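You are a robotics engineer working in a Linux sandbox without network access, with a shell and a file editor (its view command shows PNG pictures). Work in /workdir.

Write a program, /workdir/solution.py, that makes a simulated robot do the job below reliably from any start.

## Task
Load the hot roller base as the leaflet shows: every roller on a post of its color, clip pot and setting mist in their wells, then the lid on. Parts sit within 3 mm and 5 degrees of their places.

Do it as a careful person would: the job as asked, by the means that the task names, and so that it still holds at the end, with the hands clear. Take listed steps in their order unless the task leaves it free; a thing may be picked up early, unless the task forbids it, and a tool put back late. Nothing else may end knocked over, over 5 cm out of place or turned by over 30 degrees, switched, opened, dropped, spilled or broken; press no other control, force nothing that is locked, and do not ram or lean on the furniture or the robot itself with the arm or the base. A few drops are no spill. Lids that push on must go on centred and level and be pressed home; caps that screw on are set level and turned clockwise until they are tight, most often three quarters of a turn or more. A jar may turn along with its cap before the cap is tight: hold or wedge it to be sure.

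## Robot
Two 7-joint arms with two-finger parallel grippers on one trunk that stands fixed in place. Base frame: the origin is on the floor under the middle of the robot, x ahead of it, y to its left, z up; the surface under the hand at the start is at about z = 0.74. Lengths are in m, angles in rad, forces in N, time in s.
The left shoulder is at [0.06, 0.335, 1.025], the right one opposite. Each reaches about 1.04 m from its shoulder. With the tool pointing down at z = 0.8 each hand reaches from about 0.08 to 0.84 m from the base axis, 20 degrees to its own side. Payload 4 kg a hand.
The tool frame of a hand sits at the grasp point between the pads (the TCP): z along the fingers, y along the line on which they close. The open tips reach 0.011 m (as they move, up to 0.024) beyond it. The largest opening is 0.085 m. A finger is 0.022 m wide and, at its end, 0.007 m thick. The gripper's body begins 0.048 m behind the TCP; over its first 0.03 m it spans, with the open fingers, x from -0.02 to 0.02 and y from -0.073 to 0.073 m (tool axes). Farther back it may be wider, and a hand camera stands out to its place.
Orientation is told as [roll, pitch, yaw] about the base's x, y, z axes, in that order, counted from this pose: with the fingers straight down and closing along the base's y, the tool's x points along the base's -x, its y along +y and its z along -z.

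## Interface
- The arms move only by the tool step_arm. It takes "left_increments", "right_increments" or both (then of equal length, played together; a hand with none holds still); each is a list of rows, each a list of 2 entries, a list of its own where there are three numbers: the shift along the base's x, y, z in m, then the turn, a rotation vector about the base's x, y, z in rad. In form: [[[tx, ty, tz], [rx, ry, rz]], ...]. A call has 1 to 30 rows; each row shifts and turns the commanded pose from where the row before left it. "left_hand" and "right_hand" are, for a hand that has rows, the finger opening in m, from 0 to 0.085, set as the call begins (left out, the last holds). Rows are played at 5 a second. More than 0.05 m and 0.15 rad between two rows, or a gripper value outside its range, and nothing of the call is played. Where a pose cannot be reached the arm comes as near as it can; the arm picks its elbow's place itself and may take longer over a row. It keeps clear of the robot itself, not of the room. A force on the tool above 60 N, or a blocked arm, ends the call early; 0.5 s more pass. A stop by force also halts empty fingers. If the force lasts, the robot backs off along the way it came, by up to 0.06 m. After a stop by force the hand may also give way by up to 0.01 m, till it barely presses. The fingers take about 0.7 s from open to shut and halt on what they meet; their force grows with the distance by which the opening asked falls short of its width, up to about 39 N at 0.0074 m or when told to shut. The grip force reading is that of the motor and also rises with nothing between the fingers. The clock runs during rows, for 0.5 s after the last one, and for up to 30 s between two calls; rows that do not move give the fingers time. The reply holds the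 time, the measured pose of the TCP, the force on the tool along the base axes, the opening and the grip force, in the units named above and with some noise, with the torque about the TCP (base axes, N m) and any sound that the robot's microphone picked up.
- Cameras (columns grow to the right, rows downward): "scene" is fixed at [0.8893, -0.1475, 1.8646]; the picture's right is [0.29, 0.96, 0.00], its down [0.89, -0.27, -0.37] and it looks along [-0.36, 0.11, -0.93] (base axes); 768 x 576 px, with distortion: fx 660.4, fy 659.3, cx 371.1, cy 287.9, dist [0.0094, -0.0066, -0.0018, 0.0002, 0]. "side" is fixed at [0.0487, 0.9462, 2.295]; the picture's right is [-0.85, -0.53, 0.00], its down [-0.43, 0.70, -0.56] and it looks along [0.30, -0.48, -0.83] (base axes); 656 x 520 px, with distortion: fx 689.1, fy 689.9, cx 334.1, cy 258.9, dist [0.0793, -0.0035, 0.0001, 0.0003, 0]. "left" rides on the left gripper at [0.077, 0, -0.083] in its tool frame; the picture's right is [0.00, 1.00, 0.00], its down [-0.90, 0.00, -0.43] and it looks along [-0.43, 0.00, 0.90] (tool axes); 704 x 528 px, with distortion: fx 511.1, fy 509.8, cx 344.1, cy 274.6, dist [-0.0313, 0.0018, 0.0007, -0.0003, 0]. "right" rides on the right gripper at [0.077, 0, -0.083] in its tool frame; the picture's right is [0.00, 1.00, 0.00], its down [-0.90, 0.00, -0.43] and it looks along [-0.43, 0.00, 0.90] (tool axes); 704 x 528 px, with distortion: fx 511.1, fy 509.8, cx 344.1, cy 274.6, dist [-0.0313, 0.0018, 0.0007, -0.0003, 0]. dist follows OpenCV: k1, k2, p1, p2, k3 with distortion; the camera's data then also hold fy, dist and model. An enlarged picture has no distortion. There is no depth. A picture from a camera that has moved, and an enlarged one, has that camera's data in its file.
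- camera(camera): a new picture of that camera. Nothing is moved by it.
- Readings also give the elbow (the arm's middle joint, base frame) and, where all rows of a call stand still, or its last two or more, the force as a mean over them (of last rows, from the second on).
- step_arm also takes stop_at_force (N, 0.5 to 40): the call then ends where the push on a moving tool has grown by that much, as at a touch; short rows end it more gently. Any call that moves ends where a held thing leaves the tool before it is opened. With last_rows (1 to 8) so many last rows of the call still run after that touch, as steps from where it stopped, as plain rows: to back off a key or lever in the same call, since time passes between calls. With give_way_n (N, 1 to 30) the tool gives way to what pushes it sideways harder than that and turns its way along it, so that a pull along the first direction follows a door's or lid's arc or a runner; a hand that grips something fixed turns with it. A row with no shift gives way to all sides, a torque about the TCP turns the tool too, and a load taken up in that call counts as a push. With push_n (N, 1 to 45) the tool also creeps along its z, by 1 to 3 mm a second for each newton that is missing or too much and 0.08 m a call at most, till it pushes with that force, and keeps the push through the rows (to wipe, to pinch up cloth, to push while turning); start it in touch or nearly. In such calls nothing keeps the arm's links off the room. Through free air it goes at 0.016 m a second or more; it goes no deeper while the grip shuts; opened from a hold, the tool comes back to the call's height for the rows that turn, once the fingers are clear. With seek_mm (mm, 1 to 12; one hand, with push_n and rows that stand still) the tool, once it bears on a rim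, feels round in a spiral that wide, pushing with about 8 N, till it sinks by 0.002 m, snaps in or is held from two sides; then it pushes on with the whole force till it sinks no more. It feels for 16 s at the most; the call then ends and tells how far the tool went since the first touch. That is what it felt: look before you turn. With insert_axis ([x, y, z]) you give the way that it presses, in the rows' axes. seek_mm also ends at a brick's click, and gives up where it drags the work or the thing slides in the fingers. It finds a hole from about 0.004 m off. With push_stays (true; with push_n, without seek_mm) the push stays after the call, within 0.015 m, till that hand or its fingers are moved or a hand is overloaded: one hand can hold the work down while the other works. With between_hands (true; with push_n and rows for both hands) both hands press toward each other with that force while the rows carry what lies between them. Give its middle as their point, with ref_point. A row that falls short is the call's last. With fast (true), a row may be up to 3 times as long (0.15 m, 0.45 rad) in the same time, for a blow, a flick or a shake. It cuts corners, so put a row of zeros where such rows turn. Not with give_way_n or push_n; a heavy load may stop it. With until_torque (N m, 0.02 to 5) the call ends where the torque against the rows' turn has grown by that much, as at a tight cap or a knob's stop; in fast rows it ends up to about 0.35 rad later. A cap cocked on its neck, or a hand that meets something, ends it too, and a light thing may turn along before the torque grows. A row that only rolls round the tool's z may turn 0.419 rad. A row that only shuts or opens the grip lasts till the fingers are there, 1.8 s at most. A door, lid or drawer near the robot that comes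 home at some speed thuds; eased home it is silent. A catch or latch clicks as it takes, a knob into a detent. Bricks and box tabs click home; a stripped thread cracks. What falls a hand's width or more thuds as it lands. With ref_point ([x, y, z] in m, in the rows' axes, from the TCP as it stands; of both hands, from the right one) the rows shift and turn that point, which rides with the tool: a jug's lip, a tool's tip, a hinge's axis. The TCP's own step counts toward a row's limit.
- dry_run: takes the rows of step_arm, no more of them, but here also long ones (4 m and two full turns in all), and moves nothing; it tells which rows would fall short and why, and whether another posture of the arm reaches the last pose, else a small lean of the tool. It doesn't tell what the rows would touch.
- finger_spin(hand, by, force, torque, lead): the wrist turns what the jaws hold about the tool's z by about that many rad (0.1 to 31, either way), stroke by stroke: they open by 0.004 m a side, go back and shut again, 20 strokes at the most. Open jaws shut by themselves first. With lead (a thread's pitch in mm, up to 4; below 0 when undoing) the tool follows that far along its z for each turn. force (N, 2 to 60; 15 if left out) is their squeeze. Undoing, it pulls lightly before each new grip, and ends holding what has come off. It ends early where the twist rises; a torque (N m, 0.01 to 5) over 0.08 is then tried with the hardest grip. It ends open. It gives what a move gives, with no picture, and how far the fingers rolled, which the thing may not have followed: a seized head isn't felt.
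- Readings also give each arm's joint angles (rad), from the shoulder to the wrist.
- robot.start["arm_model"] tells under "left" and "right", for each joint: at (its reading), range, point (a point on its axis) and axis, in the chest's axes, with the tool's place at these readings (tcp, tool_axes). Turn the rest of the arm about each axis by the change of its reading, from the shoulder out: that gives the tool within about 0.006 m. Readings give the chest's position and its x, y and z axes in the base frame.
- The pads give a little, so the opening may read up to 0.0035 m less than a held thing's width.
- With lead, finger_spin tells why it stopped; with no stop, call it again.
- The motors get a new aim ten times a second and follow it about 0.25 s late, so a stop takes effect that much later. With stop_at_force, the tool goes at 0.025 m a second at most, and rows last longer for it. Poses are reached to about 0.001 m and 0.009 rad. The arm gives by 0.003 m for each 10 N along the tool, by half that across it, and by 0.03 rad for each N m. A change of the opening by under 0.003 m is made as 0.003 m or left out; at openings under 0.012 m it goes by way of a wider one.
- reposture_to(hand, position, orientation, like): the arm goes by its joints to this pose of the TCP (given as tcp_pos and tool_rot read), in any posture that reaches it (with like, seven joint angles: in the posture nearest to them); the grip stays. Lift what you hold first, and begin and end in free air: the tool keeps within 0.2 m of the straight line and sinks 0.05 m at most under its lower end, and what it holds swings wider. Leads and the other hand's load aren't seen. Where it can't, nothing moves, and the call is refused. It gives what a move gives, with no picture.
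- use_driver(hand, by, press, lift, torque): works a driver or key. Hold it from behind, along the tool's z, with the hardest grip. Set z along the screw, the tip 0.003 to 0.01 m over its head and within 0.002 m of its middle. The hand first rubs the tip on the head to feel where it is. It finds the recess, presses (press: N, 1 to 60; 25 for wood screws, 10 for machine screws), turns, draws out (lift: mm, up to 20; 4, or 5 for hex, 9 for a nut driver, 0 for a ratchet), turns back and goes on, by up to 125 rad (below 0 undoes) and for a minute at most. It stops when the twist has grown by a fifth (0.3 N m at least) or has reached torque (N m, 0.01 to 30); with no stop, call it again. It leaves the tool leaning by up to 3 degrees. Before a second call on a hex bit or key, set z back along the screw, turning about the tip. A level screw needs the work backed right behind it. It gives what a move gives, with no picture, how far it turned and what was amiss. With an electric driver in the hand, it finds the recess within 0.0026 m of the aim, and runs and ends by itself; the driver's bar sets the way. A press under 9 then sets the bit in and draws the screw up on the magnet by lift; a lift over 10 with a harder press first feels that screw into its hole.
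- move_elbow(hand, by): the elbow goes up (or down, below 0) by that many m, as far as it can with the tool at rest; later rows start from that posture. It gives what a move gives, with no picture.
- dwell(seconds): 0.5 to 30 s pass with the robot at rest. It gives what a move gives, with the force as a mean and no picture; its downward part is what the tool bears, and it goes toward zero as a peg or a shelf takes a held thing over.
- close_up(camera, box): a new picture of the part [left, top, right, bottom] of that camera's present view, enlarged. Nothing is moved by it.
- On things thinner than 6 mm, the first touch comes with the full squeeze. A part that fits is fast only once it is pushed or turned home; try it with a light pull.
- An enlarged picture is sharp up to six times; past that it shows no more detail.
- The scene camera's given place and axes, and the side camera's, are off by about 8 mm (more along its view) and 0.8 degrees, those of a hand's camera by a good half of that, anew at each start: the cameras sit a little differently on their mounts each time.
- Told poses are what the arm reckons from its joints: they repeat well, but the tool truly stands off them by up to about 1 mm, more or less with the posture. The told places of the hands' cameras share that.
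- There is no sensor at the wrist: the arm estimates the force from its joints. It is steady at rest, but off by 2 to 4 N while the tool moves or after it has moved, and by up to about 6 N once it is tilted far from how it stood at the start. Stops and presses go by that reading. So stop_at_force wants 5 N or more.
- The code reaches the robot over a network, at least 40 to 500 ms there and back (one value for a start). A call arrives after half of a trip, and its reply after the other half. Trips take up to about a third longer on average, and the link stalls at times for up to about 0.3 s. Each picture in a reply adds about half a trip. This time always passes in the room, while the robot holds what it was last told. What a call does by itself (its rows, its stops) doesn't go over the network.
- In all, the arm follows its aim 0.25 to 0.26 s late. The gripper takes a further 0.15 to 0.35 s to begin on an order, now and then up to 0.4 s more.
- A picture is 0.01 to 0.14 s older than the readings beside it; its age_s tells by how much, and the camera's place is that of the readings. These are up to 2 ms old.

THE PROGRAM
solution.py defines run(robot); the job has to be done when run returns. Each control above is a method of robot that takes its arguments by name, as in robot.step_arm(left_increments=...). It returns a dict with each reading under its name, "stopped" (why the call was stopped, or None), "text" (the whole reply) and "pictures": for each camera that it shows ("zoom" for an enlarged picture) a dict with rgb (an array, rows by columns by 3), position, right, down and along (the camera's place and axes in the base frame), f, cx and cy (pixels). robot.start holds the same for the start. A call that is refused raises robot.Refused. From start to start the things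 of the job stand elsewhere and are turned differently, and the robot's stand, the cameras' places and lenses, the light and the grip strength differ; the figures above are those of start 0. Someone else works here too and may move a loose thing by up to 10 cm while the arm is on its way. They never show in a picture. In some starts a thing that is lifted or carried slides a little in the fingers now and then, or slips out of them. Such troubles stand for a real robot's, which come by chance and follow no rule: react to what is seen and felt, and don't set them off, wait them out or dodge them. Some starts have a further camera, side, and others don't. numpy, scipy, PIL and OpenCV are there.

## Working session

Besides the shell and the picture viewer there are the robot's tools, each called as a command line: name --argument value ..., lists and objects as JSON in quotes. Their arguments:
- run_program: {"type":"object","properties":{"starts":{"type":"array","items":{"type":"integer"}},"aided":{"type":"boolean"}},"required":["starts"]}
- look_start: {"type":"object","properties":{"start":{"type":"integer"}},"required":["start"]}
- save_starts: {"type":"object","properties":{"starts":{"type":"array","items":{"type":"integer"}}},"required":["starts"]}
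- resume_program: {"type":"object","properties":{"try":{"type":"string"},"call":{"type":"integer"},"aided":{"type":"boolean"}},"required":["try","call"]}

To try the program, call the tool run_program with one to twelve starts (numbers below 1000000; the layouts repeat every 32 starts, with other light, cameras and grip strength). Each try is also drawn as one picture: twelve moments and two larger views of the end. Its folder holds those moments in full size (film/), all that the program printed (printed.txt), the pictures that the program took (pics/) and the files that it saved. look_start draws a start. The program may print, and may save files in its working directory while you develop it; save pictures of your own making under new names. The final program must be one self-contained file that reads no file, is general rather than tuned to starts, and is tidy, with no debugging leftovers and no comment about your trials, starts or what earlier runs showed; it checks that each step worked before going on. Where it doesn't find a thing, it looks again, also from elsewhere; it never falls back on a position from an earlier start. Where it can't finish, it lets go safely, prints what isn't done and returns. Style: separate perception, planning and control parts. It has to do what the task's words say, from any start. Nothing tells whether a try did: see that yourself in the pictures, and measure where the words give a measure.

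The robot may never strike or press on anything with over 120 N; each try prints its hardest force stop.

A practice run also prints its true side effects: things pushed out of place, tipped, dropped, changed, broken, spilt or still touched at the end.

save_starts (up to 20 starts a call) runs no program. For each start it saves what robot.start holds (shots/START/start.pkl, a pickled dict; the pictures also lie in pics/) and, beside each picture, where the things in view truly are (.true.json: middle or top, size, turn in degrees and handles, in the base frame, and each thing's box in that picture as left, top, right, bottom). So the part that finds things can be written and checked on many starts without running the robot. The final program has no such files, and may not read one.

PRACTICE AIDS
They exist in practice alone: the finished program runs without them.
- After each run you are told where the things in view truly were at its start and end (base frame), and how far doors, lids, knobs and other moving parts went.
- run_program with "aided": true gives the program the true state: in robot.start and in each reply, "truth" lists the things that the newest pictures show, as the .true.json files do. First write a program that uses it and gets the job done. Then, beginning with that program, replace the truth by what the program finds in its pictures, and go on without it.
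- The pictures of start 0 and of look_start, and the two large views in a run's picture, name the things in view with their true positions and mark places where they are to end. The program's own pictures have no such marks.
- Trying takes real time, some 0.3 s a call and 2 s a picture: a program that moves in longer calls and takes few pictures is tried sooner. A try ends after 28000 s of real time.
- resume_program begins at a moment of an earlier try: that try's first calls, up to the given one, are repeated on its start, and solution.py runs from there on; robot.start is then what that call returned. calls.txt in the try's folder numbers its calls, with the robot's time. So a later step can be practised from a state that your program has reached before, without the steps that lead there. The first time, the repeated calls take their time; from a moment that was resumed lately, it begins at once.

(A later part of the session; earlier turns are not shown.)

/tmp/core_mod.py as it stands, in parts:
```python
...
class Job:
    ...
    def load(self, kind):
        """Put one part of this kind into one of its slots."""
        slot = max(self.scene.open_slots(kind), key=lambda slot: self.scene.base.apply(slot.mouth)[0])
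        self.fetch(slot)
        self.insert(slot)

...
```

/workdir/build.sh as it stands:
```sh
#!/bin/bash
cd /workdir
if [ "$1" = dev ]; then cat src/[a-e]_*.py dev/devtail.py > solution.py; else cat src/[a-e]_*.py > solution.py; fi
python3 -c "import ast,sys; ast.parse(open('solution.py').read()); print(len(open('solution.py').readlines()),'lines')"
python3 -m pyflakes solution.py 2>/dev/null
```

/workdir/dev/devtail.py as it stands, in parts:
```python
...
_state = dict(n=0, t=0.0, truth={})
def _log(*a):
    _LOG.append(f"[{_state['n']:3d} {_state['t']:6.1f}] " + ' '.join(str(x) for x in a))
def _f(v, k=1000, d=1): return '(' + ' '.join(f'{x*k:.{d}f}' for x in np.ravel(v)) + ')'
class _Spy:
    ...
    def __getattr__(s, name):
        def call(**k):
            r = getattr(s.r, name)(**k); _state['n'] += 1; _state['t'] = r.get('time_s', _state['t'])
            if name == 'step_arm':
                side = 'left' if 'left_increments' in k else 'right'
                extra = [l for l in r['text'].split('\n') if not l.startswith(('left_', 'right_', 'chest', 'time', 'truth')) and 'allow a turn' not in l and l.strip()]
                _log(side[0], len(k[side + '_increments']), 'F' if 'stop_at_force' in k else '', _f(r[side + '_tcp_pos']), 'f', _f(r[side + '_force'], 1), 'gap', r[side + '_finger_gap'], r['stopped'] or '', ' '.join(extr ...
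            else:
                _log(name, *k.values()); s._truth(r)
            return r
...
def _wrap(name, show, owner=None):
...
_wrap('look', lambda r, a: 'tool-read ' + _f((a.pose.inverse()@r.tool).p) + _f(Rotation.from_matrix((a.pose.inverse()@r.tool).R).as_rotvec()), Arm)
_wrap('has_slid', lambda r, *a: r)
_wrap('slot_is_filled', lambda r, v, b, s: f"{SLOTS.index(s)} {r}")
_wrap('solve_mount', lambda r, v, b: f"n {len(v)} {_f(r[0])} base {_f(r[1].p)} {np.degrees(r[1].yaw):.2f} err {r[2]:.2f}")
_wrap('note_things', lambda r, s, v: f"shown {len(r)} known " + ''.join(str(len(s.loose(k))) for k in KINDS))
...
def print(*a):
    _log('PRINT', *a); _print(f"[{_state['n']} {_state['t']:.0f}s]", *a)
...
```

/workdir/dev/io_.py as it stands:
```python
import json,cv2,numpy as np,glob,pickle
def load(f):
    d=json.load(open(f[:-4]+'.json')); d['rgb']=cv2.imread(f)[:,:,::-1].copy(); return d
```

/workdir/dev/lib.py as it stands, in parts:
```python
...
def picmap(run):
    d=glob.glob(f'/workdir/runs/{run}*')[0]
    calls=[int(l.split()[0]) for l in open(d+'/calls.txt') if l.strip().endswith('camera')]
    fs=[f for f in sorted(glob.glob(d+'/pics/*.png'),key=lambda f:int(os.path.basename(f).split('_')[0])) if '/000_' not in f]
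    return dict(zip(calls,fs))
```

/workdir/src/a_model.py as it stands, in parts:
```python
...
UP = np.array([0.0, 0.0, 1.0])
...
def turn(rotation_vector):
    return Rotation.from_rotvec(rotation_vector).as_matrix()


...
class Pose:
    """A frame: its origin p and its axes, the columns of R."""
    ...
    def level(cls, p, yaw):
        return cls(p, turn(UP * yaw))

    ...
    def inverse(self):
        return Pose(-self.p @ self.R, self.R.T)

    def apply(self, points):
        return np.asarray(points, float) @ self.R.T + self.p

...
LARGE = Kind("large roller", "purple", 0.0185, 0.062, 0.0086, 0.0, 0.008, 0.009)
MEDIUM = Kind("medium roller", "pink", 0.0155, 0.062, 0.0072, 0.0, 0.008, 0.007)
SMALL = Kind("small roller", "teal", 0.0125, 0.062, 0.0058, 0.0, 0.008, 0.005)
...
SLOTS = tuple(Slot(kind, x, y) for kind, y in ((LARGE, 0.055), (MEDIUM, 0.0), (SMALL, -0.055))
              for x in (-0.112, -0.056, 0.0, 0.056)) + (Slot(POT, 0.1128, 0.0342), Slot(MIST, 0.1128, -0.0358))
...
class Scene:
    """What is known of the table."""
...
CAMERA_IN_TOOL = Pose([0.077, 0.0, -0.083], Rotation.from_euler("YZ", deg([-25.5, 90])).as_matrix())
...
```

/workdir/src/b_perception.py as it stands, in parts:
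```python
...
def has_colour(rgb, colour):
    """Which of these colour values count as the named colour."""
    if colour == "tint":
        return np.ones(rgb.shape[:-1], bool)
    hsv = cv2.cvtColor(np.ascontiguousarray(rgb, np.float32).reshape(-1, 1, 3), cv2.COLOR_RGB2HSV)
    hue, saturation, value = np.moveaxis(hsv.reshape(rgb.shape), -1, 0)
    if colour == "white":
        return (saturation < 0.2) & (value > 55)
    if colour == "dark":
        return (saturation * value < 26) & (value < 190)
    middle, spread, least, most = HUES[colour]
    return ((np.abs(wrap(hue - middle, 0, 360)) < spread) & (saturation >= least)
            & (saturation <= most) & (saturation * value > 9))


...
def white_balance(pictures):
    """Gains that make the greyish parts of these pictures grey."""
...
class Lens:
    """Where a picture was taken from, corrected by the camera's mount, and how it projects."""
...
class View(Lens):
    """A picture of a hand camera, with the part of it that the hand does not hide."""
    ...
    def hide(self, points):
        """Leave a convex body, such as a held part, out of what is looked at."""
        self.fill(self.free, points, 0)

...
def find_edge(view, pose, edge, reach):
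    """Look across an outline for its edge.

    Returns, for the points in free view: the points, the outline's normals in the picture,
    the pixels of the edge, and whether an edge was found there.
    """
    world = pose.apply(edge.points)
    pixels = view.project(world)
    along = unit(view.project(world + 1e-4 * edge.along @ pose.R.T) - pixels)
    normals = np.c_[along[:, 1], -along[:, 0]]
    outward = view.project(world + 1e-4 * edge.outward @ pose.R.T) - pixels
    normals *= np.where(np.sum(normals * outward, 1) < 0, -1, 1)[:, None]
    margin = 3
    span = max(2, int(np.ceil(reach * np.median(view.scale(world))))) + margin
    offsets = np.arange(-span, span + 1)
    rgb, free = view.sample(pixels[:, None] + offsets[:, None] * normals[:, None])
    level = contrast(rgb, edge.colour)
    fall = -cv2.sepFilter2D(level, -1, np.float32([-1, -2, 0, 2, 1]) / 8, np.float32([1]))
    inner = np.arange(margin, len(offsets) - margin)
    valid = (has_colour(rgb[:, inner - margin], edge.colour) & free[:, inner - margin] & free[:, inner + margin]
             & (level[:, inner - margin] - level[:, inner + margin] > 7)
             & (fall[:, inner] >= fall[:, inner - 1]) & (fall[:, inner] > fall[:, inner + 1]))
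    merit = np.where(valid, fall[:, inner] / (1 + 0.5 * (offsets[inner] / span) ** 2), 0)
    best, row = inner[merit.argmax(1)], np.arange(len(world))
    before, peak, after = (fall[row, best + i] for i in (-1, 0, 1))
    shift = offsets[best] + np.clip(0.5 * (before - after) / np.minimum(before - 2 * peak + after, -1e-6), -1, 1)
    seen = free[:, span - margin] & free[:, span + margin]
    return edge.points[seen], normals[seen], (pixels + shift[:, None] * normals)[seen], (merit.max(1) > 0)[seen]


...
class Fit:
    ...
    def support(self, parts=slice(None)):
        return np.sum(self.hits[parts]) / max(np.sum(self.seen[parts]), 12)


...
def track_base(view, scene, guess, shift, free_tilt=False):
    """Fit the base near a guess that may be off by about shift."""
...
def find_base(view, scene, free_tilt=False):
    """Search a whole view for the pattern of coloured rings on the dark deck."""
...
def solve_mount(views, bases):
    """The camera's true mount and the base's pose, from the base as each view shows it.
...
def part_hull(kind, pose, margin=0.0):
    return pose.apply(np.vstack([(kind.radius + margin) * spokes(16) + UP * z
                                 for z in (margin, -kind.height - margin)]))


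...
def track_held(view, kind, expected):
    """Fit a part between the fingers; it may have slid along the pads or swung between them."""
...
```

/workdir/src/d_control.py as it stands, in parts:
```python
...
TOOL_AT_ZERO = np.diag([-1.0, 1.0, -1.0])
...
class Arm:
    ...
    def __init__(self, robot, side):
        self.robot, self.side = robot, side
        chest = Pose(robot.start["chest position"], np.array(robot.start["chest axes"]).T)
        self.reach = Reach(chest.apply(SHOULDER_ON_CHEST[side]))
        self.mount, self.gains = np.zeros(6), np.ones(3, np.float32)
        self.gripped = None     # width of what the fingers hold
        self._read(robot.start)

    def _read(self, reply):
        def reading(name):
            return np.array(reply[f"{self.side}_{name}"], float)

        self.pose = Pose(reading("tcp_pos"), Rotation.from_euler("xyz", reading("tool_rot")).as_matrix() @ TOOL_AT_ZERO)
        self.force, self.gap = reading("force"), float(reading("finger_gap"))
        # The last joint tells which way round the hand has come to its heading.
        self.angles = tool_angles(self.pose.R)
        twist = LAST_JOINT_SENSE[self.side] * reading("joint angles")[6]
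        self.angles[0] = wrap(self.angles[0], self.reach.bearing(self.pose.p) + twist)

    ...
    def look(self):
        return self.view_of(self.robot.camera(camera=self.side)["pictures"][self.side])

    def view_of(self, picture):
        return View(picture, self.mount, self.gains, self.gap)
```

View /workdir/dev/t.png

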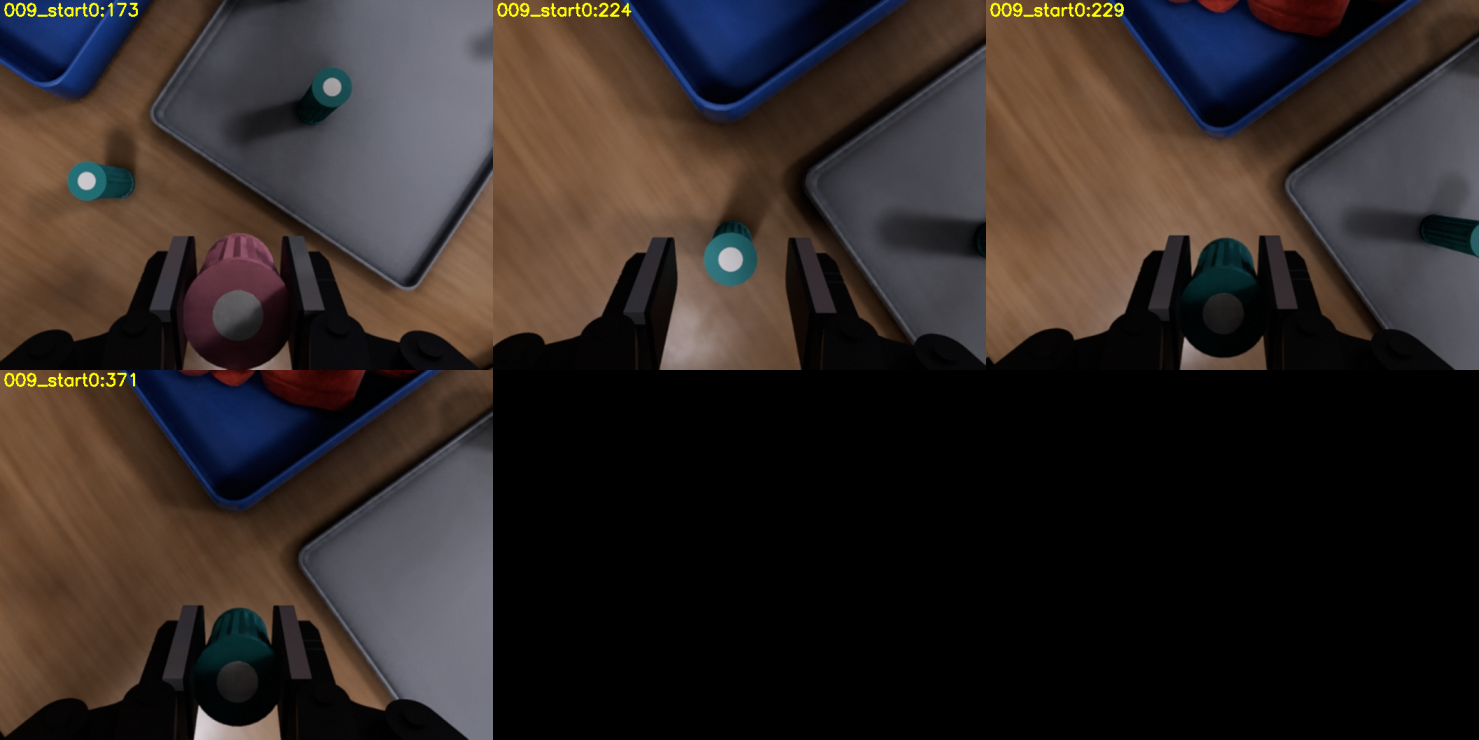

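```bash
cd /workdir; python3 - <<'EOF'
p='src/b_perception.py'; s=open(p).read()
s=s.replace("return (saturation < 0.2) & (value > 55)","return (saturation * value < 0.2 * value + 4) & (value > 14)")
s=s.replace("& (level[:, inner - margin] - level[:, inner + margin] > 7)","& (level[:, inner - margin] - level[:, inner + margin] > np.minimum(7, 2 + 0.12 * rgb.max(-1)[:, inner - margin]))")
open(p,'w').write(s)
p='src/a_model.py'; s=open(p).read()
s=s.replace("0.0086,","0.0085,").replace("0.0072,","0.0071,").replace("0.0058,","0.00575,")
open(p,'w').write(s)
EOF
cd dev; cat > t8.py <<'EOF'
from lib import *
import re
np.set_printoptions(suppress=True,precision=2,linewidth=200)
M=picmap('009_start0'); D={}
for l in open('/workdir/runs/009_start0/log.txt'):
    m=re.match(r'\[\s*(\d+).*tool-read \((.*)\)\((.*)\)',l)
    if m: D[int(m[1])]=np.array((m[2]+' '+m[3]).split(),float)/1000
def pic(c,mode):
    d=load(M[c])
    if mode:
        tool=Lens(d,np.zeros(6)).pose@CAMERA_IN_TOOL.inverse()@Pose(D[c][:3],turn(D[c][3:])).inverse(); cam=tool@CAMERA_IN_TOOL
        d['position']=cam.p; d['right'],d['down'],d['along']=cam.R.T
    return d
for mode in (0,1):
  for cs in ([8,10,12,14,16],[21,23,25,27,29]):
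    P=[pic(c,mode) for c in cs]; g=white_balance(P); V=[View(p,np.zeros(6),g,.085) for p in P]
    m,b,e=solve_mount(V,[find_base(v,Scene(),True).pose for v in V]); print(mode,m*1000,b.p*1000,np.degrees(b.yaw),e)
  sc=Scene(b); o=[]
  for c,sl in ((45,3),(62,2),(80,1),(98,0),(116,7),(138,6),(157,5),(176,4),(194,11),(213,10),(249,9)):
    v=View(pic(c,mode),m,g,2*SLOTS[sl].kind.radius); v.hide(part_hull(SLOTS[sl].kind,Pose(v.tool.p+UP*0.007),0.003))
    f=track_base(v,sc,b,0.003); sc.filled.add(SLOTS[sl]); o.append([*((f.pose.apply(SLOTS[sl].mouth)-b.apply(SLOTS[sl].mouth))[:2]*1000),np.degrees(f.pose.yaw-b.yaw),f.support()])
  print(np.array(o).T)
for c,k in ((173,MEDIUM),(229,SMALL),(371,SMALL),(59,LARGE)):
    v=View(pic(c,1),m,g,2*k.radius); f=track_held(v,k,Pose(v.tool.p+UP*.008)); print(f.hits,f.seen,(f.pose.p-v.tool.p)*1000,f.pose.axis*57)
EOF
python3 t8.py
```

```text
0 [ -4.94   3.77  -0.1  -10.75  -0.91   0.95] [517.2  -37.33 785.44] -32.21894812022606 0.3458573939867446
0 [ 1.18 -0.25  4.43  1.08 -1.11 -2.01] [517.2  -39.55 786.1 ] -32.437784666310314 0.6777504430882966
[[ 0.28  0.24  0.49  0.69  0.72  0.04 -0.26 -0.41 -0.6  -0.11 -0.82]
 [-0.2   0.42  0.68  0.52  0.52  0.13  0.46  0.81 -0.    0.24  0.12]
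 [-0.07  0.01  0.09  0.03 -0.02 -0.01  0.04  0.05  0.08 -0.07  0.01]
 [ 0.98  0.98  0.99  1.    0.96  0.98  0.96  0.97  0.92  0.96  0.94]]
1 [ -5.13   3.71  -0.09 -10.82  -0.16   3.21] [517.84 -36.28 785.46] -32.409503404682624 0.5837215965843989
1 [ 1.12  0.09  4.35  1.72 -0.68 -4.06] [518.23 -39.03 786.  ] -32.326450049527224 1.0117889905481667
[[ 0.33  0.3   0.42  0.42  0.22 -0.24 -0.15 -0.08 -0.69 -0.21 -0.87]
 [ 0.02 -0.03  0.28  0.51  0.04  0.05  0.28  0.73 -0.21  0.28 -0.11]
 [-0.05 -0.   -0.01 -0.02 -0.13 -0.04 -0.04  0.02  0.04 -0.06 -0.05]
 [ 0.98  0.98  0.99  1.    0.98  0.98  0.96  0.98  0.92  0.95  0.93]]
[48  8 34] [48. 10. 34.] [-0.21 -0.48  4.41] [-0.26  0.01 57.  ]
[48  0 37] [48. 15. 37.] [0.33 0.26 5.13] [ 0.07  0.2  57.  ]
[48  0 36] [48. 15. 36.] [0.7  0.69 5.48] [-0.09  0.4  57.  ]
[48  7 31] [48.  7. 31.] [ 0.06 -0.26  5.04] [-0.03  0.09 57.  ]
```

```bash
cd /workdir; python3 - <<'EOF'
p='src/d_control.py'; s=open(p).read()
s=s.replace('''        self.gripped = None     # width of what the fingers hold
''','''        self.trim = Pose([0, 0, 0])     # from the tool as read to the tool as the pictures place it
        self.gripped = None             # width of what the fingers hold
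''')
s=s.replace('''        self.pose = Pose(reading("tcp_pos"), Rotation.from_euler("xyz", reading("tool_rot")).as_matrix() @ TOOL_AT_ZERO)
''','''        axes = Rotation.from_euler("xyz", reading("tool_rot")).as_matrix() @ TOOL_AT_ZERO
        self.pose = Pose(reading("tcp_pos"), axes) @ self.trim
''')
s=s.replace('''        return self.view_of(self.robot.camera(camera=self.side)["pictures"][self.side])
''','''        view = self.view_of(self.robot.camera(camera=self.side)["pictures"][self.side])
        self.trim, self.pose = self.trim @ self.pose.inverse() @ view.tool, view.tool
        return view
''')
open(p,'w').write(s)
p='dev/devtail.py'; s=open(p).read()
import re
s=re.sub(r"_wrap\('look'.*\n","",s)
s=s.replace("""                _log(side[0], len(k[side + '_increments']),""","""                aim = _state.setdefault(side, np.array(s.start[side + '_tcp_pos'])) + np.sum([x[0] for x in k[side + '_increments']], 0)
                e = np.array(r[side + '_tcp_pos']) - aim
                _state[side] = np.array(r[side + '_tcp_pos']) if r['stopped'] or extra else aim
                _log(side[0], 'e', _f(e), len(k[side + '_increments']),""")
s=s.replace("_wrap('has_slid'","_wrap('has_slid'")
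s=s.replace("_wrap('solve_mount', lambda r, v, b: f\"n {len(v)}","_wrap('white_balance', lambda r, p: _f(r,1,3))\n_wrap('solve_mount', lambda r, v, b: f\"n {len(v)}")
open(p,'w').write(s)
EOF
./build.sh dev
```

```text
1681 lines
```

run_program --starts '[1,2,4,8,13,14]' --aided true

```text
start 1: the program ran to its end; ended at 328 s after 152 calls; force stops 0; side effects: none; picture: runs/010_start1/film.png
truly, at the start (base frame, m): hot roller base middle [0.552, 0.051, 0.787], turned 159.0 degrees; large hot roller middle [0.439, 0.401, 0.771], turned 68.0 degrees; large hot roller middle [0.527, 0.444, 0.775], turned -90.0 degrees; large hot roller middle [0.619, 0.328, 0.775], turned 176.0 degrees; large hot roller middle [0.587, 0.502, 0.775], turned -90.0 degrees; medium hot roller middle [0.647, 0.444, 0.775], turned -90.0 degrees; medium hot roller middle [0.527, 0.328, 0.775], turned -90.0 degrees; medium hot roller middle [0.428, 0.537, 0.771], turned -3.0 degrees; medium hot roller middle [0.431, 0.321, 0.771], turned 32.0 degrees; small hot roller middle [0.422, 0.474, 0.771], turned 76.0 degrees; small hot roller middle [0.611, 0.4, 0.775], turned 159.0 degrees; small hot roller middle [0.548, 0.396, 0.775], turned -11.0 degrees; small hot roller middle [0.728, 0.511, 0.775], turned -18.0 degrees; clip pot middle [0.708, 0.435, 0.768], turned 171.0 degrees; setting mist middle [0.605, 0.258, 0.776], turned -115.0 degrees; roller set lid middle [0.559, -0.313, 0.794], turned -3.0 degrees
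truly, at the end (base frame, m): hot roller base middle [0.552, 0.051, 0.787], turned 159.0 degrees; large hot roller middle [0.438, 0.401, 0.771], turned 68.0 degrees; large hot roller middle [0.528, 0.442, 0.775], turned -90.0 degrees; large hot roller middle [0.619, 0.328, 0.775], turned 176.0 degrees; large hot roller middle [0.671, 0.504, 0.775], turned -85.0 degrees; medium hot roller middle [0.647, 0.444, 0.775], turned -90.0 degrees; medium hot roller middle [0.527, 0.328, 0.775], turned -90.0 degrees; medium hot roller middle [0.428, 0.537, 0.771], turned -3.0 degrees; medium hot roller middle [0.431, 0.321, 0.771], turned 32.0 degrees; small hot roller middle [0.422, 0.474, 0.771], turned 76.0 degrees; small hot roller middle [0.611, 0.4, 0.775], turned 159.0 degrees; small hot roller middle [0.548, 0.396, 0.775], turned -11.0 degrees; small hot roller middle [0.728, 0.511, 0.775], turned -18.0 degrees; clip pot middle [0.708, 0.435, 0.768], turned 171.0 degrees; setting mist middle [0.605, 0.258, 0.776], turned -115.0 degrees; roller set lid middle [0.559, -0.313, 0.794], turned -3.0 degrees
[50 111s] the large roller: the left arm fell short of a pose; trying again
[65 141s] the large roller: the left arm fell short of a pose; trying again
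[82 175s] the large roller: the left arm fell short of a pose; trying again
[98 208s] the large roller: the left arm fell short of a pose; trying again
[113 241s] the large roller: the left arm fell short of a pose; trying again
[128 274s] the large roller: the left arm fell short of a pose; trying again
[145 312s] the large roller: the left arm fell short of a pose; trying again
[151 325s] Giving up: the large roller did not work out.
[152 328s] Not done: 4 x large roller, 4 x medium roller, 4 x small roller, 1 x clip pot, 1 x setting mist, lid
calls 152 sim 328 cpu 17

start 2: the program ran to its end; ended at 385 s after 255 calls; force stops 0; side effects: hr small is still touched; picture: runs/010_start2/film.png
truly, at the start (base frame, m): hot roller base middle [0.498, -0.042, 0.787], turned 166.0 degrees; large hot roller middle [0.587, 0.236, 0.775], turned -90.0 degrees; large hot roller middle [0.527, 0.294, 0.775], turned -90.0 degrees; large hot roller middle [0.556, 0.121, 0.771], turned -2.0 degrees; large hot roller middle [0.587, 0.352, 0.775], turned -90.0 degrees; medium hot roller middle [0.662, 0.218, 0.775], turned -62.0 degrees; medium hot roller middle [0.431, 0.169, 0.771], turned 156.0 degrees; medium hot roller middle [0.448, 0.309, 0.771], turned -120.0 degrees; medium hot roller middle [0.574, 0.175, 0.775], turned -177.0 degrees; small hot roller middle [0.527, 0.236, 0.775], turned -90.0 degrees; small hot roller middle [0.633, 0.156, 0.775], turned 70.0 degrees; small hot roller middle [0.438, 0.244, 0.771], turned -41.0 degrees; small hot roller middle [0.744, 0.174, 0.775], turned -128.0 degrees; clip pot middle [0.731, 0.343, 0.768], turned 21.0 degrees; setting mist middle [0.735, 0.11, 0.776], turned -9.0 degrees; roller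 set lid middle [0.621, -0.397, 0.794], turned -78.0 degrees
truly, at the end (base frame, m): hot roller base middle [0.498, -0.042, 0.787], turned 166.0 degrees; large hot roller middle [0.539, -0.11, 0.817], turned -88.0 degrees; large hot roller middle [0.484, -0.096, 0.817], turned -95.0 degrees; large hot roller middle [0.43, -0.083, 0.817], turned 18.0 degrees; large hot roller middle [0.594, -0.123, 0.817], turned -133.0 degrees; medium hot roller middle [0.607, -0.069, 0.817], turned -106.0 degrees; medium hot roller middle [0.444, -0.029, 0.817], turned 87.0 degrees; medium hot roller middle [0.552, -0.056, 0.817], turned 140.0 degrees; medium hot roller middle [0.498, -0.042, 0.817], turned 134.0 degrees; small hot roller middle [0.528, 0.237, 0.775], turned -89.0 degrees; small hot roller middle [0.565, -0.002, 0.817], turned 32.0 degrees; small hot roller middle [0.439, 0.243, 0.771], turned -42.0 degrees; small hot roller middle [0.62, -0.016, 0.817], turned -152.0 degrees; clip pot middle [0.731, 0.343, 0.768], turned 21.0 degrees; setting mist middle [0.735, 0.11, 0.776], turned -9.0 degrees; roller set lid middle [0.621, -0.397, 0.794], turned -78.0 degrees
[224 340s] the small roller: it does not sit in the fingers as it should; trying again
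[238 360s] the small roller: it does not sit in the fingers as it should; trying again
[252 380s] the small roller: it does not sit in the fingers as it should; trying again
e.shifted(UP * (0.0008 + ARM_GIVE * np.clip(self.force[2], 0, 15)))])
    ~~~~~~~~~~^^^^^^^^^^^^^^^^^^^^^^^^^^^^^^^^^^^^^^^^^^^^^^^^^^^^^^^^^^^^^^^^^^^^^^^^^^^^^^^
  File "solution.py", line 1152, in _play
    rows = [[(b.p - a.p).tolist(), Rotation.from_matrix(b.R @ a.R.T).as_rotvec().tolist()]
                                   ~~~~~~~~~~~~~~~~~~~~^^^^^^^^^^^^^
  File "scipy/spatial/transform/_rotation.pyx", line 1143, in scipy.spatial.transform._rotation.Rotation.from_matrix
ValueError: Non-positive determinant (left-handed or null coordinate frame) in rotation matrix 0: [[ 0.0484202   0.01266983 -0.20572099]
 [ 0.01266983  0.00331524 -0.05382981]
 [-0.20572099 -0.05382981  0.87403861]].

calls 255 sim 385 cpu 19

start 4: the program ran to its end; ended at 457 s after 298 calls; force stops 0; side effects: hr small is still touched; picture: runs/010_start4/film.png
truly, at the start (base frame, m): hot roller base middle [0.564, -0.127, 0.787], turned -144.0 degrees; large hot roller middle [0.435, 0.248, 0.771], turned 94.0 degrees; large hot roller middle [0.453, 0.402, 0.771], turned -46.0 degrees; large hot roller middle [0.727, 0.221, 0.775], turned -66.0 degrees; large hot roller middle [0.462, 0.31, 0.771], turned -44.0 degrees; medium hot roller middle [0.647, 0.344, 0.775], turned -90.0 degrees; medium hot roller middle [0.527, 0.228, 0.775], turned -90.0 degrees; medium hot roller middle [0.527, 0.402, 0.775], turned -90.0 degrees; medium hot roller middle [0.527, 0.344, 0.775], turned 18.0 degrees; small hot roller middle [0.527, 0.286, 0.775], turned -90.0 degrees; small hot roller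 middle [0.671, 0.284, 0.775], turned -174.0 degrees; small hot roller middle [0.586, 0.268, 0.775], turned 53.0 degrees; small hot roller middle [0.604, 0.389, 0.775], turned 173.0 degrees; clip pot middle [0.713, 0.365, 0.768], turned -90.0 degrees; setting mist middle [0.545, 0.165, 0.776], turned 109.0 degrees; roller set lid middle [0.554, -0.436, 0.794], turned -180.0 degrees
truly, at the end (base frame, m): hot roller base middle [0.561, -0.122, 0.787], turned -142.0 degrees; large hot roller middle [0.639, -0.132, 0.817], turned 70.0 degrees; large hot roller middle [0.596, -0.166, 0.817], turned -87.0 degrees; large hot roller middle [0.683, -0.097, 0.817], turned -89.0 degrees; large hot roller middle [0.551, -0.201, 0.817], turned -71.0 degrees; medium hot roller middle [0.517, -0.157, 0.817], turned -101.0 degrees; medium hot roller middle [0.65, -0.054, 0.817], turned -79.0 degrees; medium hot roller middle [0.606, -0.088, 0.817], turned -149.0 degrees; medium hot roller middle [0.561, -0.123, 0.817], turned 10.0 degrees; small hot roller middle [0.527, 0.286, 0.775], turned -90.0 degrees; small hot roller middle [0.612, -0.009, 0.911], turned 155.0 degrees; small hot roller middle [0.586, 0.268, 0.775], turned 53.0 degrees; small hot roller middle [0.604, 0.389, 0.775], turned 173.0 degrees; clip pot middle [0.713, 0.365, 0.768], turned -90.0 degrees; setting mist middle [0.545, 0.165, 0.776], turned 109.0 degrees; roller set lid middle [0.554, -0.436, 0.794], turned -180.0 degrees
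[155 249s] the medium roller: it does not go in; trying again
[296 455s] the small roller: a move was refused: row 1 steps farther than a row can; nothing moved; trying again

  File "solution.py", line 1146, in _read
    self.angles = tool_angles(self.pose.R)
                  ~~~~~~~~~~~^^^^^^^^^^^^^
  File "solution.py", line 235, in tool_angles
    heading, roll, pitch = Rotation.from_matrix(axes @ FINGERS_DOWN).as_euler("ZXY")
                           ~~~~~~~~~~~~~~~~~~~~^^^^^^^^^^^^^^^^^^^^^
  File "scipy/spatial/transform/_rotation.pyx", line 1143, in scipy.spatial.transform._rotation.Rotation.from_matrix
ValueError: Non-positive determinant (left-handed or null coordinate frame) in rotation matrix 0: [[-3.26861038e-19  1.11837358e-18 -2.04615441e-18]
 [-1.69480260e-19  5.79886325e-19 -1.06094866e-18]
 [ 5.97854761e-19 -2.04559397e-18  3.74257867e-18]].

calls 297 sim 457 cpu 17

start 8: the program ran to its end; ended at 527 s after 285 calls; force stops 0; side effects: hr small is still touched; picture: runs/010_start8/film.png
truly, at the start (base frame, m): hot roller base middle [0.607, 0.179, 0.787], turned 174.0 degrees; large hot roller middle [0.687, 0.436, 0.775], turned -90.0 degrees; large hot roller middle [0.62, 0.501, 0.775], turned 16.0 degrees; large hot roller middle [0.748, 0.362, 0.775], turned 163.0 degrees; large hot roller middle [0.687, 0.552, 0.775], turned -90.0 degrees; medium hot roller middle [0.837, 0.452, 0.775], turned 177.0 degrees; medium hot roller middle [0.627, 0.378, 0.775], turned -90.0 degrees; medium hot roller middle [0.53, 0.353, 0.771], turned -47.0 degrees; medium hot roller middle [0.619, 0.436, 0.775], turned -173.0 degrees; small hot roller middle [0.541, 0.44, 0.771], turned -58.0 degrees; small hot roller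 middle [0.845, 0.314, 0.771], turned 123.0 degrees; small hot roller middle [0.543, 0.537, 0.771], turned -164.0 degrees; small hot roller middle [0.746, 0.541, 0.775], turned 142.0 degrees; clip pot middle [0.829, 0.524, 0.768], turned 125.0 degrees; setting mist middle [0.777, 0.419, 0.78], turned 55.0 degrees; roller set lid middle [0.693, -0.201, 0.794], turned 114.0 degrees
truly, at the end (base frame, m): hot roller base middle [0.604, 0.181, 0.787], turned 175.0 degrees; large hot roller middle [0.655, 0.12, 0.817], turned -119.0 degrees; large hot roller middle [0.543, 0.131, 0.817], turned -3.0 degrees; large hot roller middle [0.599, 0.125, 0.817], turned 140.0 degrees; large hot roller middle [0.71, 0.115, 0.817], turned -127.0 degrees; medium hot roller middle [0.548, 0.186, 0.817], turned 112.0 degrees; medium hot roller middle [0.659, 0.176, 0.817], turned -149.0 degrees; medium hot roller middle [0.604, 0.18, 0.817], turned -4.0 degrees; medium hot roller middle [0.715, 0.17, 0.817], turned 73.0 degrees; small hot roller middle [0.664, 0.23, 0.817], turned -85.0 degrees; small hot roller middle [0.611, 0.234, 0.879], turned 115.0 degrees; small hot roller middle [0.72, 0.225, 0.817], turned 159.0 degrees; small hot roller middle [0.75, 0.54, 0.775], turned 150.0 degrees; clip pot middle [0.829, 0.524, 0.768], turned 125.0 degrees; setting mist middle [0.777, 0.419, 0.78], turned 55.0 degrees; roller set lid middle [0.693, -0.201, 0.794], turned 114.0 degrees
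[267 493s] the small roller: it does not go in; trying again

  File "solution.py", line 1146, in _read
    self.angles = tool_angles(self.pose.R)
                  ~~~~~~~~~~~^^^^^^^^^^^^^
  File "solution.py", line 235, in tool_angles
    heading, roll, pitch = Rotation.from_matrix(axes @ FINGERS_DOWN).as_euler("ZXY")
                           ~~~~~~~~~~~~~~~~~~~~^^^^^^^^^^^^^^^^^^^^^
  File "scipy/spatial/transform/_rotation.pyx", line 1143, in scipy.spatial.transform._rotation.Rotation.from_matrix
ValueError: Non-positive determinant (left-handed or null coordinate frame) in rotation matrix 0: [[-9.28844309e-16  2.70481092e-15 -1.04769654e-15]
 [-5.15532329e-15  1.50123918e-14 -5.81498353e-15]
 [ 2.71975853e-15 -7.91998455e-15  3.06777096e-15]].

calls 285 sim 527 cpu 16

start 13: the program ran to its end; ended at 234 s after 145 calls; force stops 0; side effects: none; picture: runs/010_start13/film.png
truly, at the start (base frame, m): hot roller base middle [0.599, -0.143, 0.787], turned -172.0 degrees; large hot roller middle [0.523, 0.299, 0.771], turned 87.0 degrees; large hot roller middle [0.661, 0.34, 0.775], turned -96.0 degrees; large hot roller middle [0.747, 0.228, 0.775], turned -90.0 degrees; large hot roller middle [0.626, 0.403, 0.775], turned 122.0 degrees; medium hot roller middle [0.719, 0.353, 0.775], turned 153.0 degrees; medium hot roller middle [0.524, 0.236, 0.771], turned -40.0 degrees; medium hot roller middle [0.547, 0.402, 0.771], turned -167.0 degrees; medium hot roller middle [0.634, 0.232, 0.775], turned 37.0 degrees; small hot roller middle [0.627, 0.286, 0.775], turned -90.0 degrees; small hot roller middle [0.747, 0.402, 0.775], turned -90.0 degrees; small hot roller middle [0.557, 0.352, 0.771], turned 173.0 degrees; small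 hot roller middle [0.723, 0.287, 0.775], turned -19.0 degrees; clip pot middle [0.813, 0.365, 0.768], turned -90.0 degrees; setting mist middle [0.764, 0.161, 0.776], turned 10.0 degrees; roller set lid middle [0.708, -0.42, 0.794], turned -9.0 degrees
truly, at the end (base frame, m): hot roller base middle [0.599, -0.143, 0.787], turned -172.0 degrees; large hot roller middle [0.524, 0.299, 0.771], turned 86.0 degrees; large hot roller middle [0.631, 0.335, 0.775], turned -103.0 degrees; large hot roller middle [0.745, 0.228, 0.775], turned -94.0 degrees; large hot roller middle [0.656, 0.454, 0.768], turned 178.0 degrees; medium hot roller middle [0.719, 0.353, 0.775], turned 153.0 degrees; medium hot roller middle [0.524, 0.236, 0.771], turned -40.0 degrees; medium hot roller middle [0.547, 0.402, 0.771], turned -167.0 degrees; medium hot roller middle [0.634, 0.232, 0.775], turned 37.0 degrees; small hot roller middle [0.627, 0.286, 0.775], turned -90.0 degrees; small hot roller middle [0.747, 0.402, 0.775], turned -90.0 degrees; small hot roller middle [0.557, 0.352, 0.771], turned 173.0 degrees; small hot roller middle [0.723, 0.287, 0.775], turned -19.0 degrees; clip pot middle [0.813, 0.365, 0.768], turned -90.0 degrees; setting mist middle [0.764, 0.161, 0.776], turned 10.0 degrees; roller set lid middle [0.708, -0.42, 0.794], turned -9.0 degrees
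[55 101s] the large roller: it will not stay put over its place; trying again
[68 124s] the large roller: the fingers did not close on it; trying again
[97 160s] the large roller: it will not stay put over its place; trying again
[128 204s] the large roller: it will not stay put over its place; trying again
[141 227s] the large roller: it slipped out of the fingers; trying again
[143 231s] the large roller: the left arm fell short of a pose; trying again
[144 232s] the large roller: the left arm fell short of a pose; trying again
[144 232s] Giving up: the large roller did not work out.
[145 234s] Not done: 4 x large roller, 4 x medium roller, 4 x small roller, 1 x clip pot, 1 x setting mist, lid
calls 145 sim 234 cpu 19

start 14: the program ran to its end; ended at 483 s after 272 calls; force stops 0; side effects: none; picture: runs/010_start14/film.png
truly, at the start (base frame, m): hot roller base middle [0.606, 0.002, 0.787], turned 23.0 degrees; large hot roller middle [0.687, 0.286, 0.775], turned -90.0 degrees; large hot roller middle [0.534, 0.432, 0.771], turned -51.0 degrees; large hot roller middle [0.818, 0.231, 0.775], turned -34.0 degrees; large hot roller middle [0.687, 0.402, 0.775], turned -90.0 degrees; medium hot roller middle [0.747, 0.344, 0.775], turned -90.0 degrees; medium hot roller middle [0.629, 0.25, 0.775], turned -152.0 degrees; medium hot roller middle [0.629, 0.411, 0.775], turned -1.0 degrees; medium hot roller middle [0.525, 0.231, 0.771], turned -4.0 degrees; small hot roller middle [0.576, 0.226, 0.771], turned 54.0 degrees; small hot roller middle [0.695, 0.341, 0.775], turned 136.0 degrees; small hot roller middle [0.523, 0.292, 0.771], turned 180.0 degrees; small hot roller middle [0.697, 0.229, 0.775], turned -77.0 degrees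; clip pot middle [0.823, 0.407, 0.768], turned -150.0 degrees; setting mist middle [0.793, 0.305, 0.78], turned 2.0 degrees; roller set lid middle [0.72, -0.36, 0.794], turned -152.0 degrees
truly, at the end (base frame, m): hot roller base middle [0.606, 0.002, 0.787], turned 23.0 degrees; large hot roller middle [0.482, 0.008, 0.817], turned -48.0 degrees; large hot roller middle [0.637, 0.074, 0.817], turned -87.0 degrees; large hot roller middle [0.533, 0.031, 0.817], turned -25.0 degrees; large hot roller middle [0.585, 0.052, 0.817], turned -104.0 degrees; medium hot roller middle [0.503, -0.042, 0.817], turned -121.0 degrees; medium hot roller middle [0.658, 0.023, 0.817], turned 174.0 degrees; medium hot roller middle [0.606, 0.002, 0.817], turned -41.0 degrees; medium hot roller middle [0.555, -0.02, 0.817], turned -33.0 degrees; small hot roller middle [0.576, -0.071, 0.817], turned 29.0 degrees; small hot roller middle [0.628, -0.05, 0.817], turned 102.0 degrees; small hot roller middle [0.522, 0.292, 0.771], turned 180.0 degrees; small hot roller middle [0.679, -0.027, 0.817], turned -98.0 degrees; clip pot middle [0.823, 0.407, 0.768], turned -150.0 degrees; setting mist middle [0.793, 0.305, 0.78], turned 2.0 degrees; roller set lid middle [0.72, -0.36, 0.794], turned -152.0 degrees
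[237 377s] the small roller: it does not sit in the fingers as it should; trying again
[250 395s] the small roller: the left arm fell short of a pose; trying again
[256 435s] freeing the hand: a move was refused: row 26 steps farther than a row can; nothing moved
[262 476s] the small roller: a move was refused: row 27 steps farther than a row can; nothing moved; trying again
[266 482s] the small roller: the left arm fell short of a pose; trying again
[266 482s] the small roller: a move was refused: 3.9248066363149174 is not a number from -1.5 to 1.5; trying again
[266 482s] the small roller: a move was refused: 3.9248066363149174 is not a number from -1.5 to 1.5; trying again
[266 482s] the small roller: a move was refused: 3.9248066363149174 is not a number from -1.5 to 1.5; trying again
[266 482s] Giving up: the small roller did not work out.
ile "solution.py", line 1292, in park
    self.go(parking(self.arm.reach, self.scene.table))
    ~~~~~~~^^^^^^^^^^^^^^^^^^^^^^^^^^^^^^^^^^^^^^^^^^^
  File "solution.py", line 1289, in go
    self.arm.travel(goal, self.clear_height, opening)
    ~~~~~~~~~~~~~~~^^^^^^^^^^^^^^^^^^^^^^^^^^^^^^^^^^
  File "solution.py", line 1199, in travel
    self.move(above, opening)
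    ~~~~~~~~~^^^^^^^^^^^^^^^^
  File "solution.py", line 1178, in move
    stopped = self._play(self._path(goal, step), opening=opening)
  File "solution.py", line 1161, in _play
    raise Setback(f"a move was refused: {refusal}") from None
<run_path>.Setback: a move was refused: 3.924823313515927 is not a number from -1.5 to 1.5

calls 266 sim 482 cpu 18
```

```bash
cd /workdir; python3 - <<'EOF'
p='src/d_control.py'; s=open(p).read()
s=s.replace('''        self.pose = Pose(reading("tcp_pos"), axes) @ self.trim
''','''        self.as_read = Pose(reading("tcp_pos"), axes)
        self.pose = self.as_read @ self.trim
''').replace("self.trim, self.pose = self.trim @ self.pose.inverse() @ view.tool, view.tool","self.trim, self.pose = self.as_read.inverse() @ view.tool, view.tool")
open(p,'w').write(s)
EOF
grep -E "^\[ *(3[0-9]|4[0-9]|5[0-2]) " runs/010_start1/log.txt | grep -v camera | cut -c1-230
```

```text
[ 30   71.0] l e (1.0 2.3 -0.8) 11  (509.8 358.8 1094.0) f (0.8 0.6 0.4) gap 0.0852  
[ 31   71.0]    note_things shown 12 known 43401
[ 32   75.0] l e (0.9 1.9 -1.3) 7  (710.2 329.7 1093.6) f (0.2 2.0 -1.9) gap 0.0852  
[ 33   75.0]    note_things shown 7 known 43411
[ 34   79.0] l e (0.1 2.2 -0.5) 8  (571.7 112.9 1094.9) f (0.6 1.1 -0.9) gap 0.0852  
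[ 35   79.0]    note_things shown 2 known 43411
[ 36   84.3] l e (0.6 2.6 -1.5) 13  (592.8 567.6 1093.2) f (0.3 0.5 -0.6) gap 0.0852  
[ 37   84.3]    note_things shown 6 known 44411
[ 37   84.3]    choose slot 0 left large roller (586.4 502.1 804.2) angles (18 25 0) clear 8.9
[ 38   88.4] l e (0.0 1.9 -1.2) 7  (587.1 501.7 900.1) f (1.0 0.9 -1.9) gap 0.0504  
[ 39   89.9] l e (0.7 1.8 -1.1) 3  (588.3 502.2 863.8) f (0.0 0.2 -2.0) gap 0.0504  
[ 40   89.9]     TRUTH large hot roller [0.669, 0.504, 0.775] yaw -90.0 tilt 0
[ 40   89.9]    note_things shown 3 known 44401
[ 40   89.9]    choose slot 0 left large roller (670.7 505.1 804.2) angles (26 25 0) clear 8.0
[ 41   92.7] l e (0.7 2.3 -0.3) 2  (588.3 502.7 900.2) f (-0.4 0.4 -0.9) gap 0.0504  
[ 42   94.3] l e (0.7 1.7 -1.8) 4  (672.0 504.2 897.9) f (0.2 -0.4 -1.0) gap 0.0504  
[ 43   95.9] l e (0.7 2.3 -1.2) 3  (672.1 505.6 864.0) f (0.9 0.2 -1.3) gap 0.0504  
[ 44   95.9]    note_things shown 3 known 44411
[ 45   98.5] l e (0.4 2.1 -0.9) 3  (668.7 503.9 836.2) f (0.7 0.2 -1.5) gap 0.0504  
[ 46  101.2] l e (0.4 1.8 -1.4) 9 F (669.1 503.8 795.5) f (-0.8 0.4 -1.0) gap 0.0504  
[ 47  103.6] l e (0.5 2.0 -1.5) 5  (669.2 504.0 795.4) f (-0.9 0.2 -0.9) gap 0.0368  
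[ 48  105.9] l e (0.2 2.3 -1.7) 7  (668.9 504.3 923.7) f (0.0 1.5 -1.5) gap 0.0368  
[ 49  105.9]     TRUTH large hot roller [0.67, 0.504, 0.903] yaw -90.0 tilt 0
[ 49  105.9]    track_held large roller (668.9 504.0 935.9) yaw -0.04 ax (-0.3 -0.2) hits 88/88 first 48/48 d (2.8 0.7 -3.1)
[ 50  110.6] l e (1.2 18.3 -1.9) 15  (637.9 -21.6 919.8) f (2.2 -0.1 0.5) gap 0.0368  left hand out of reach, approached as far as the arm can: row 14 (row 14: joint 1 at its end (1 is at the shoulder); short by 0.016 m and 0.035 
[ 50  110.6] PRINT the large roller: the left arm fell short of a pose; trying again
[ 51  114.5] l e (-0.5 0.7 -0.4) 15  (668.2 503.7 919.6) f (1.9 0.6 -0.2) gap 0.0368  
[ 52  116.4] l e (-1.1 -0.3 0.0) 5  (668.6 503.3 820.8) f (0.9 1.0 -2.8) gap 0.0368  
```

```bash
cd /workdir; awk '{n=substr($0,2,3)+0} n>=34 && n<=70' runs/010_start13/log.txt | grep -v "camera\|follow_base T" | cut -c1-150
```

```text
[ 34   71.5]    note_things shown 6 known 44411
[ 35   73.4] l e (-0.2 -1.5 0.0) 3  (625.7 402.8 835.7) f (1.3 0.3 1.8) gap 0.0503  
[ 36   75.8] l e (0.2 -1.5 -0.6) 9 F (626.0 402.6 795.0) f (1.0 1.6 2.1) gap 0.0503  
[ 37   77.7] l e (0.1 -1.4 -0.5) 5  (625.9 402.7 795.1) f (1.1 1.8 2.0) gap 0.0366  
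[ 38   79.7] l e (0.4 -1.4 -0.1) 7  (626.2 402.7 923.9) f (0.5 0.2 0.1) gap 0.0366  
[ 39   79.7]     TRUTH large hot roller [0.626, 0.403, 0.903] yaw 122.0 tilt 0
[ 39   79.7]    track_held large roller (625.1 402.1 932.8) yaw 0.04 ax (-0.1 -0.0) hits 79/79 first 48/48 d (0.3 -0.3 -1.1)
[ 40   84.3] l e (1.4 -0.8 -0.6) 16  (718.3 -182.8 922.4) f (1.7 1.0 -0.2) gap 0.0366  
[ 41   84.3]     TRUTH large hot roller [0.718, -0.183, 0.903] yaw 77.0 tilt 0
[ 41   84.3]    follow_base False (598.2 -143.9 785.7) -172.48
[ 42   87.2] l e (0.6 -1.9 -0.3) 7  (574.9 -123.8 1078.0) f (0.9 1.6 0.6) gap 0.0366  
[ 43   87.2]     TRUTH large hot roller [0.573, -0.122, 1.058] yaw 73.0 tilt 7
[ 43   87.2]    find_base (597.4 -144.6 785.7) yaw -172.46 ax (0.0 -0.0) hits 466/478 first 143/143
[ 44   89.8] l e (1.3 -1.7 -1.4) 7  (717.1 -183.7 921.5) f (0.3 0.7 1.8) gap 0.0366  
[ 45   89.8]    follow_base False (597.4 -144.6 785.7) -172.46
[ 46   92.0] l e (0.8 -1.7 -0.1) 7  (574.1 -123.1 1078.8) f (1.0 1.1 1.4) gap 0.0366  
[ 47   92.0]    find_base (598.1 -144.0 785.7) yaw -172.43 ax (0.0 0.0) hits 479/479 first 144/144
[ 48   94.5] l e (1.2 -1.3 -0.9) 7  (717.0 -183.2 921.9) f (1.3 0.4 1.1) gap 0.0366  
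[ 49   94.5]    follow_base False (598.1 -144.0 785.7) -172.43
[ 50   96.6] l e (1.1 -2.1 -0.8) 7  (575.1 -123.6 1077.9) f (1.7 0.7 0.2) gap 0.0366  
[ 51   96.6]    find_base (598.0 -144.1 785.7) yaw -172.44 ax (0.0 0.0) hits 479/479 first 144/144
[ 52   99.2] l e (1.3 -1.1 -0.7) 7  (716.7 -182.8 922.6) f (1.5 0.3 1.2) gap 0.0366  
[ 53   99.2]    follow_base False (598.0 -144.1 785.7) -172.44
[ 54  101.3] l e (1.3 -1.9 -1.0) 7  (575.4 -123.3 1077.7) f (0.5 0.5 1.0) gap 0.0366  
[ 55  101.3]    find_base (597.7 -144.2 785.7) yaw -172.46 ax (0.0 0.0) hits 478/478 first 143/143
[ 55  101.3] PRINT the large roller: it will not stay put over its place; trying again
[ 56  105.6] l e (0.9 -1.0 -1.4) 15  (625.9 403.8 922.3) f (1.6 0.3 -0.2) gap 0.0366  
[ 57  107.3] l e (1.5 -1.5 -1.2) 6  (626.1 402.5 820.5) f (0.3 0.9 0.2) gap 0.0366  
[ 58  109.6] l e (1.9 -2.0 1.7) 6 F (625.8 402.6 795.1) f (0.2 1.3 2.8) gap 0.0366 stopped in row 6 (left hand): the force on the tool changed by as m
[ 59  110.7] l e (-0.8 0.5 0.3) 2  (625.0 403.1 797.0) f (1.3 2.1 -0.3) gap 0.0366  
[ 60  112.5] l e (-0.8 0.5 0.3) 4  (625.0 403.1 797.0) f (1.4 2.2 0.2) gap 0.0455  
[ 61  113.8] l e (-1.0 0.8 0.5) 4  (624.8 403.4 900.0) f (1.1 1.1 1.8) gap 0.0455  
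[ 61  113.8]    choose slot 0 left large roller (660.1 338.0 803.7) angles (15 32 0) clear 9.0
[ 62  115.1] l e (-0.7 -0.0 0.5) 3  (660.3 338.3 899.7) f (-0.5 1.5 0.4) gap 0.0496  
[ 63  116.2] l e (-1.1 0.7 -0.5) 3  (659.4 339.8 862.7) f (0.9 0.9 0.3) gap 0.0496  
[ 64  116.2]    note_things shown 4 known 34411
[ 65  118.0] l e (-0.6 0.7 -0.4) 3  (661.1 340.0 835.8) f (1.3 0.4 0.7) gap 0.0496  
[ 66  120.4] l e (-0.8 0.5 -0.2) 9 F (660.4 339.7 795.8) f (1.0 1.4 1.2) gap 0.0496  
[ 67  122.5] l e (-0.9 0.6 -0.2) 5  (660.3 339.8 795.8) f (0.8 1.2 1.1) gap 0.0296  
[ 68  124.5] l e (-0.9 0.5 -0.2) 4  (660.3 339.7 795.8) f (0.8 1.3 1.2) gap 0.0496  
[ 68  124.5] PRINT the large roller: the fingers did not close on it; trying again
[ 69  125.8] l e (-0.7 0.7 -0.0) 4  (660.5 339.9 899.9) f (1.6 0.3 0.3) gap 0.0496  
[ 69  125.8]    choose slot 0 left large roller (660.2 339.4 803.7) angles (15 32 0) clear 8.6
[ 70  126.9] l e (-1.1 0.6 -0.3) 2  (660.3 339.9 899.4) f (1.1 0.2 0.2) gap 0.0496  
```

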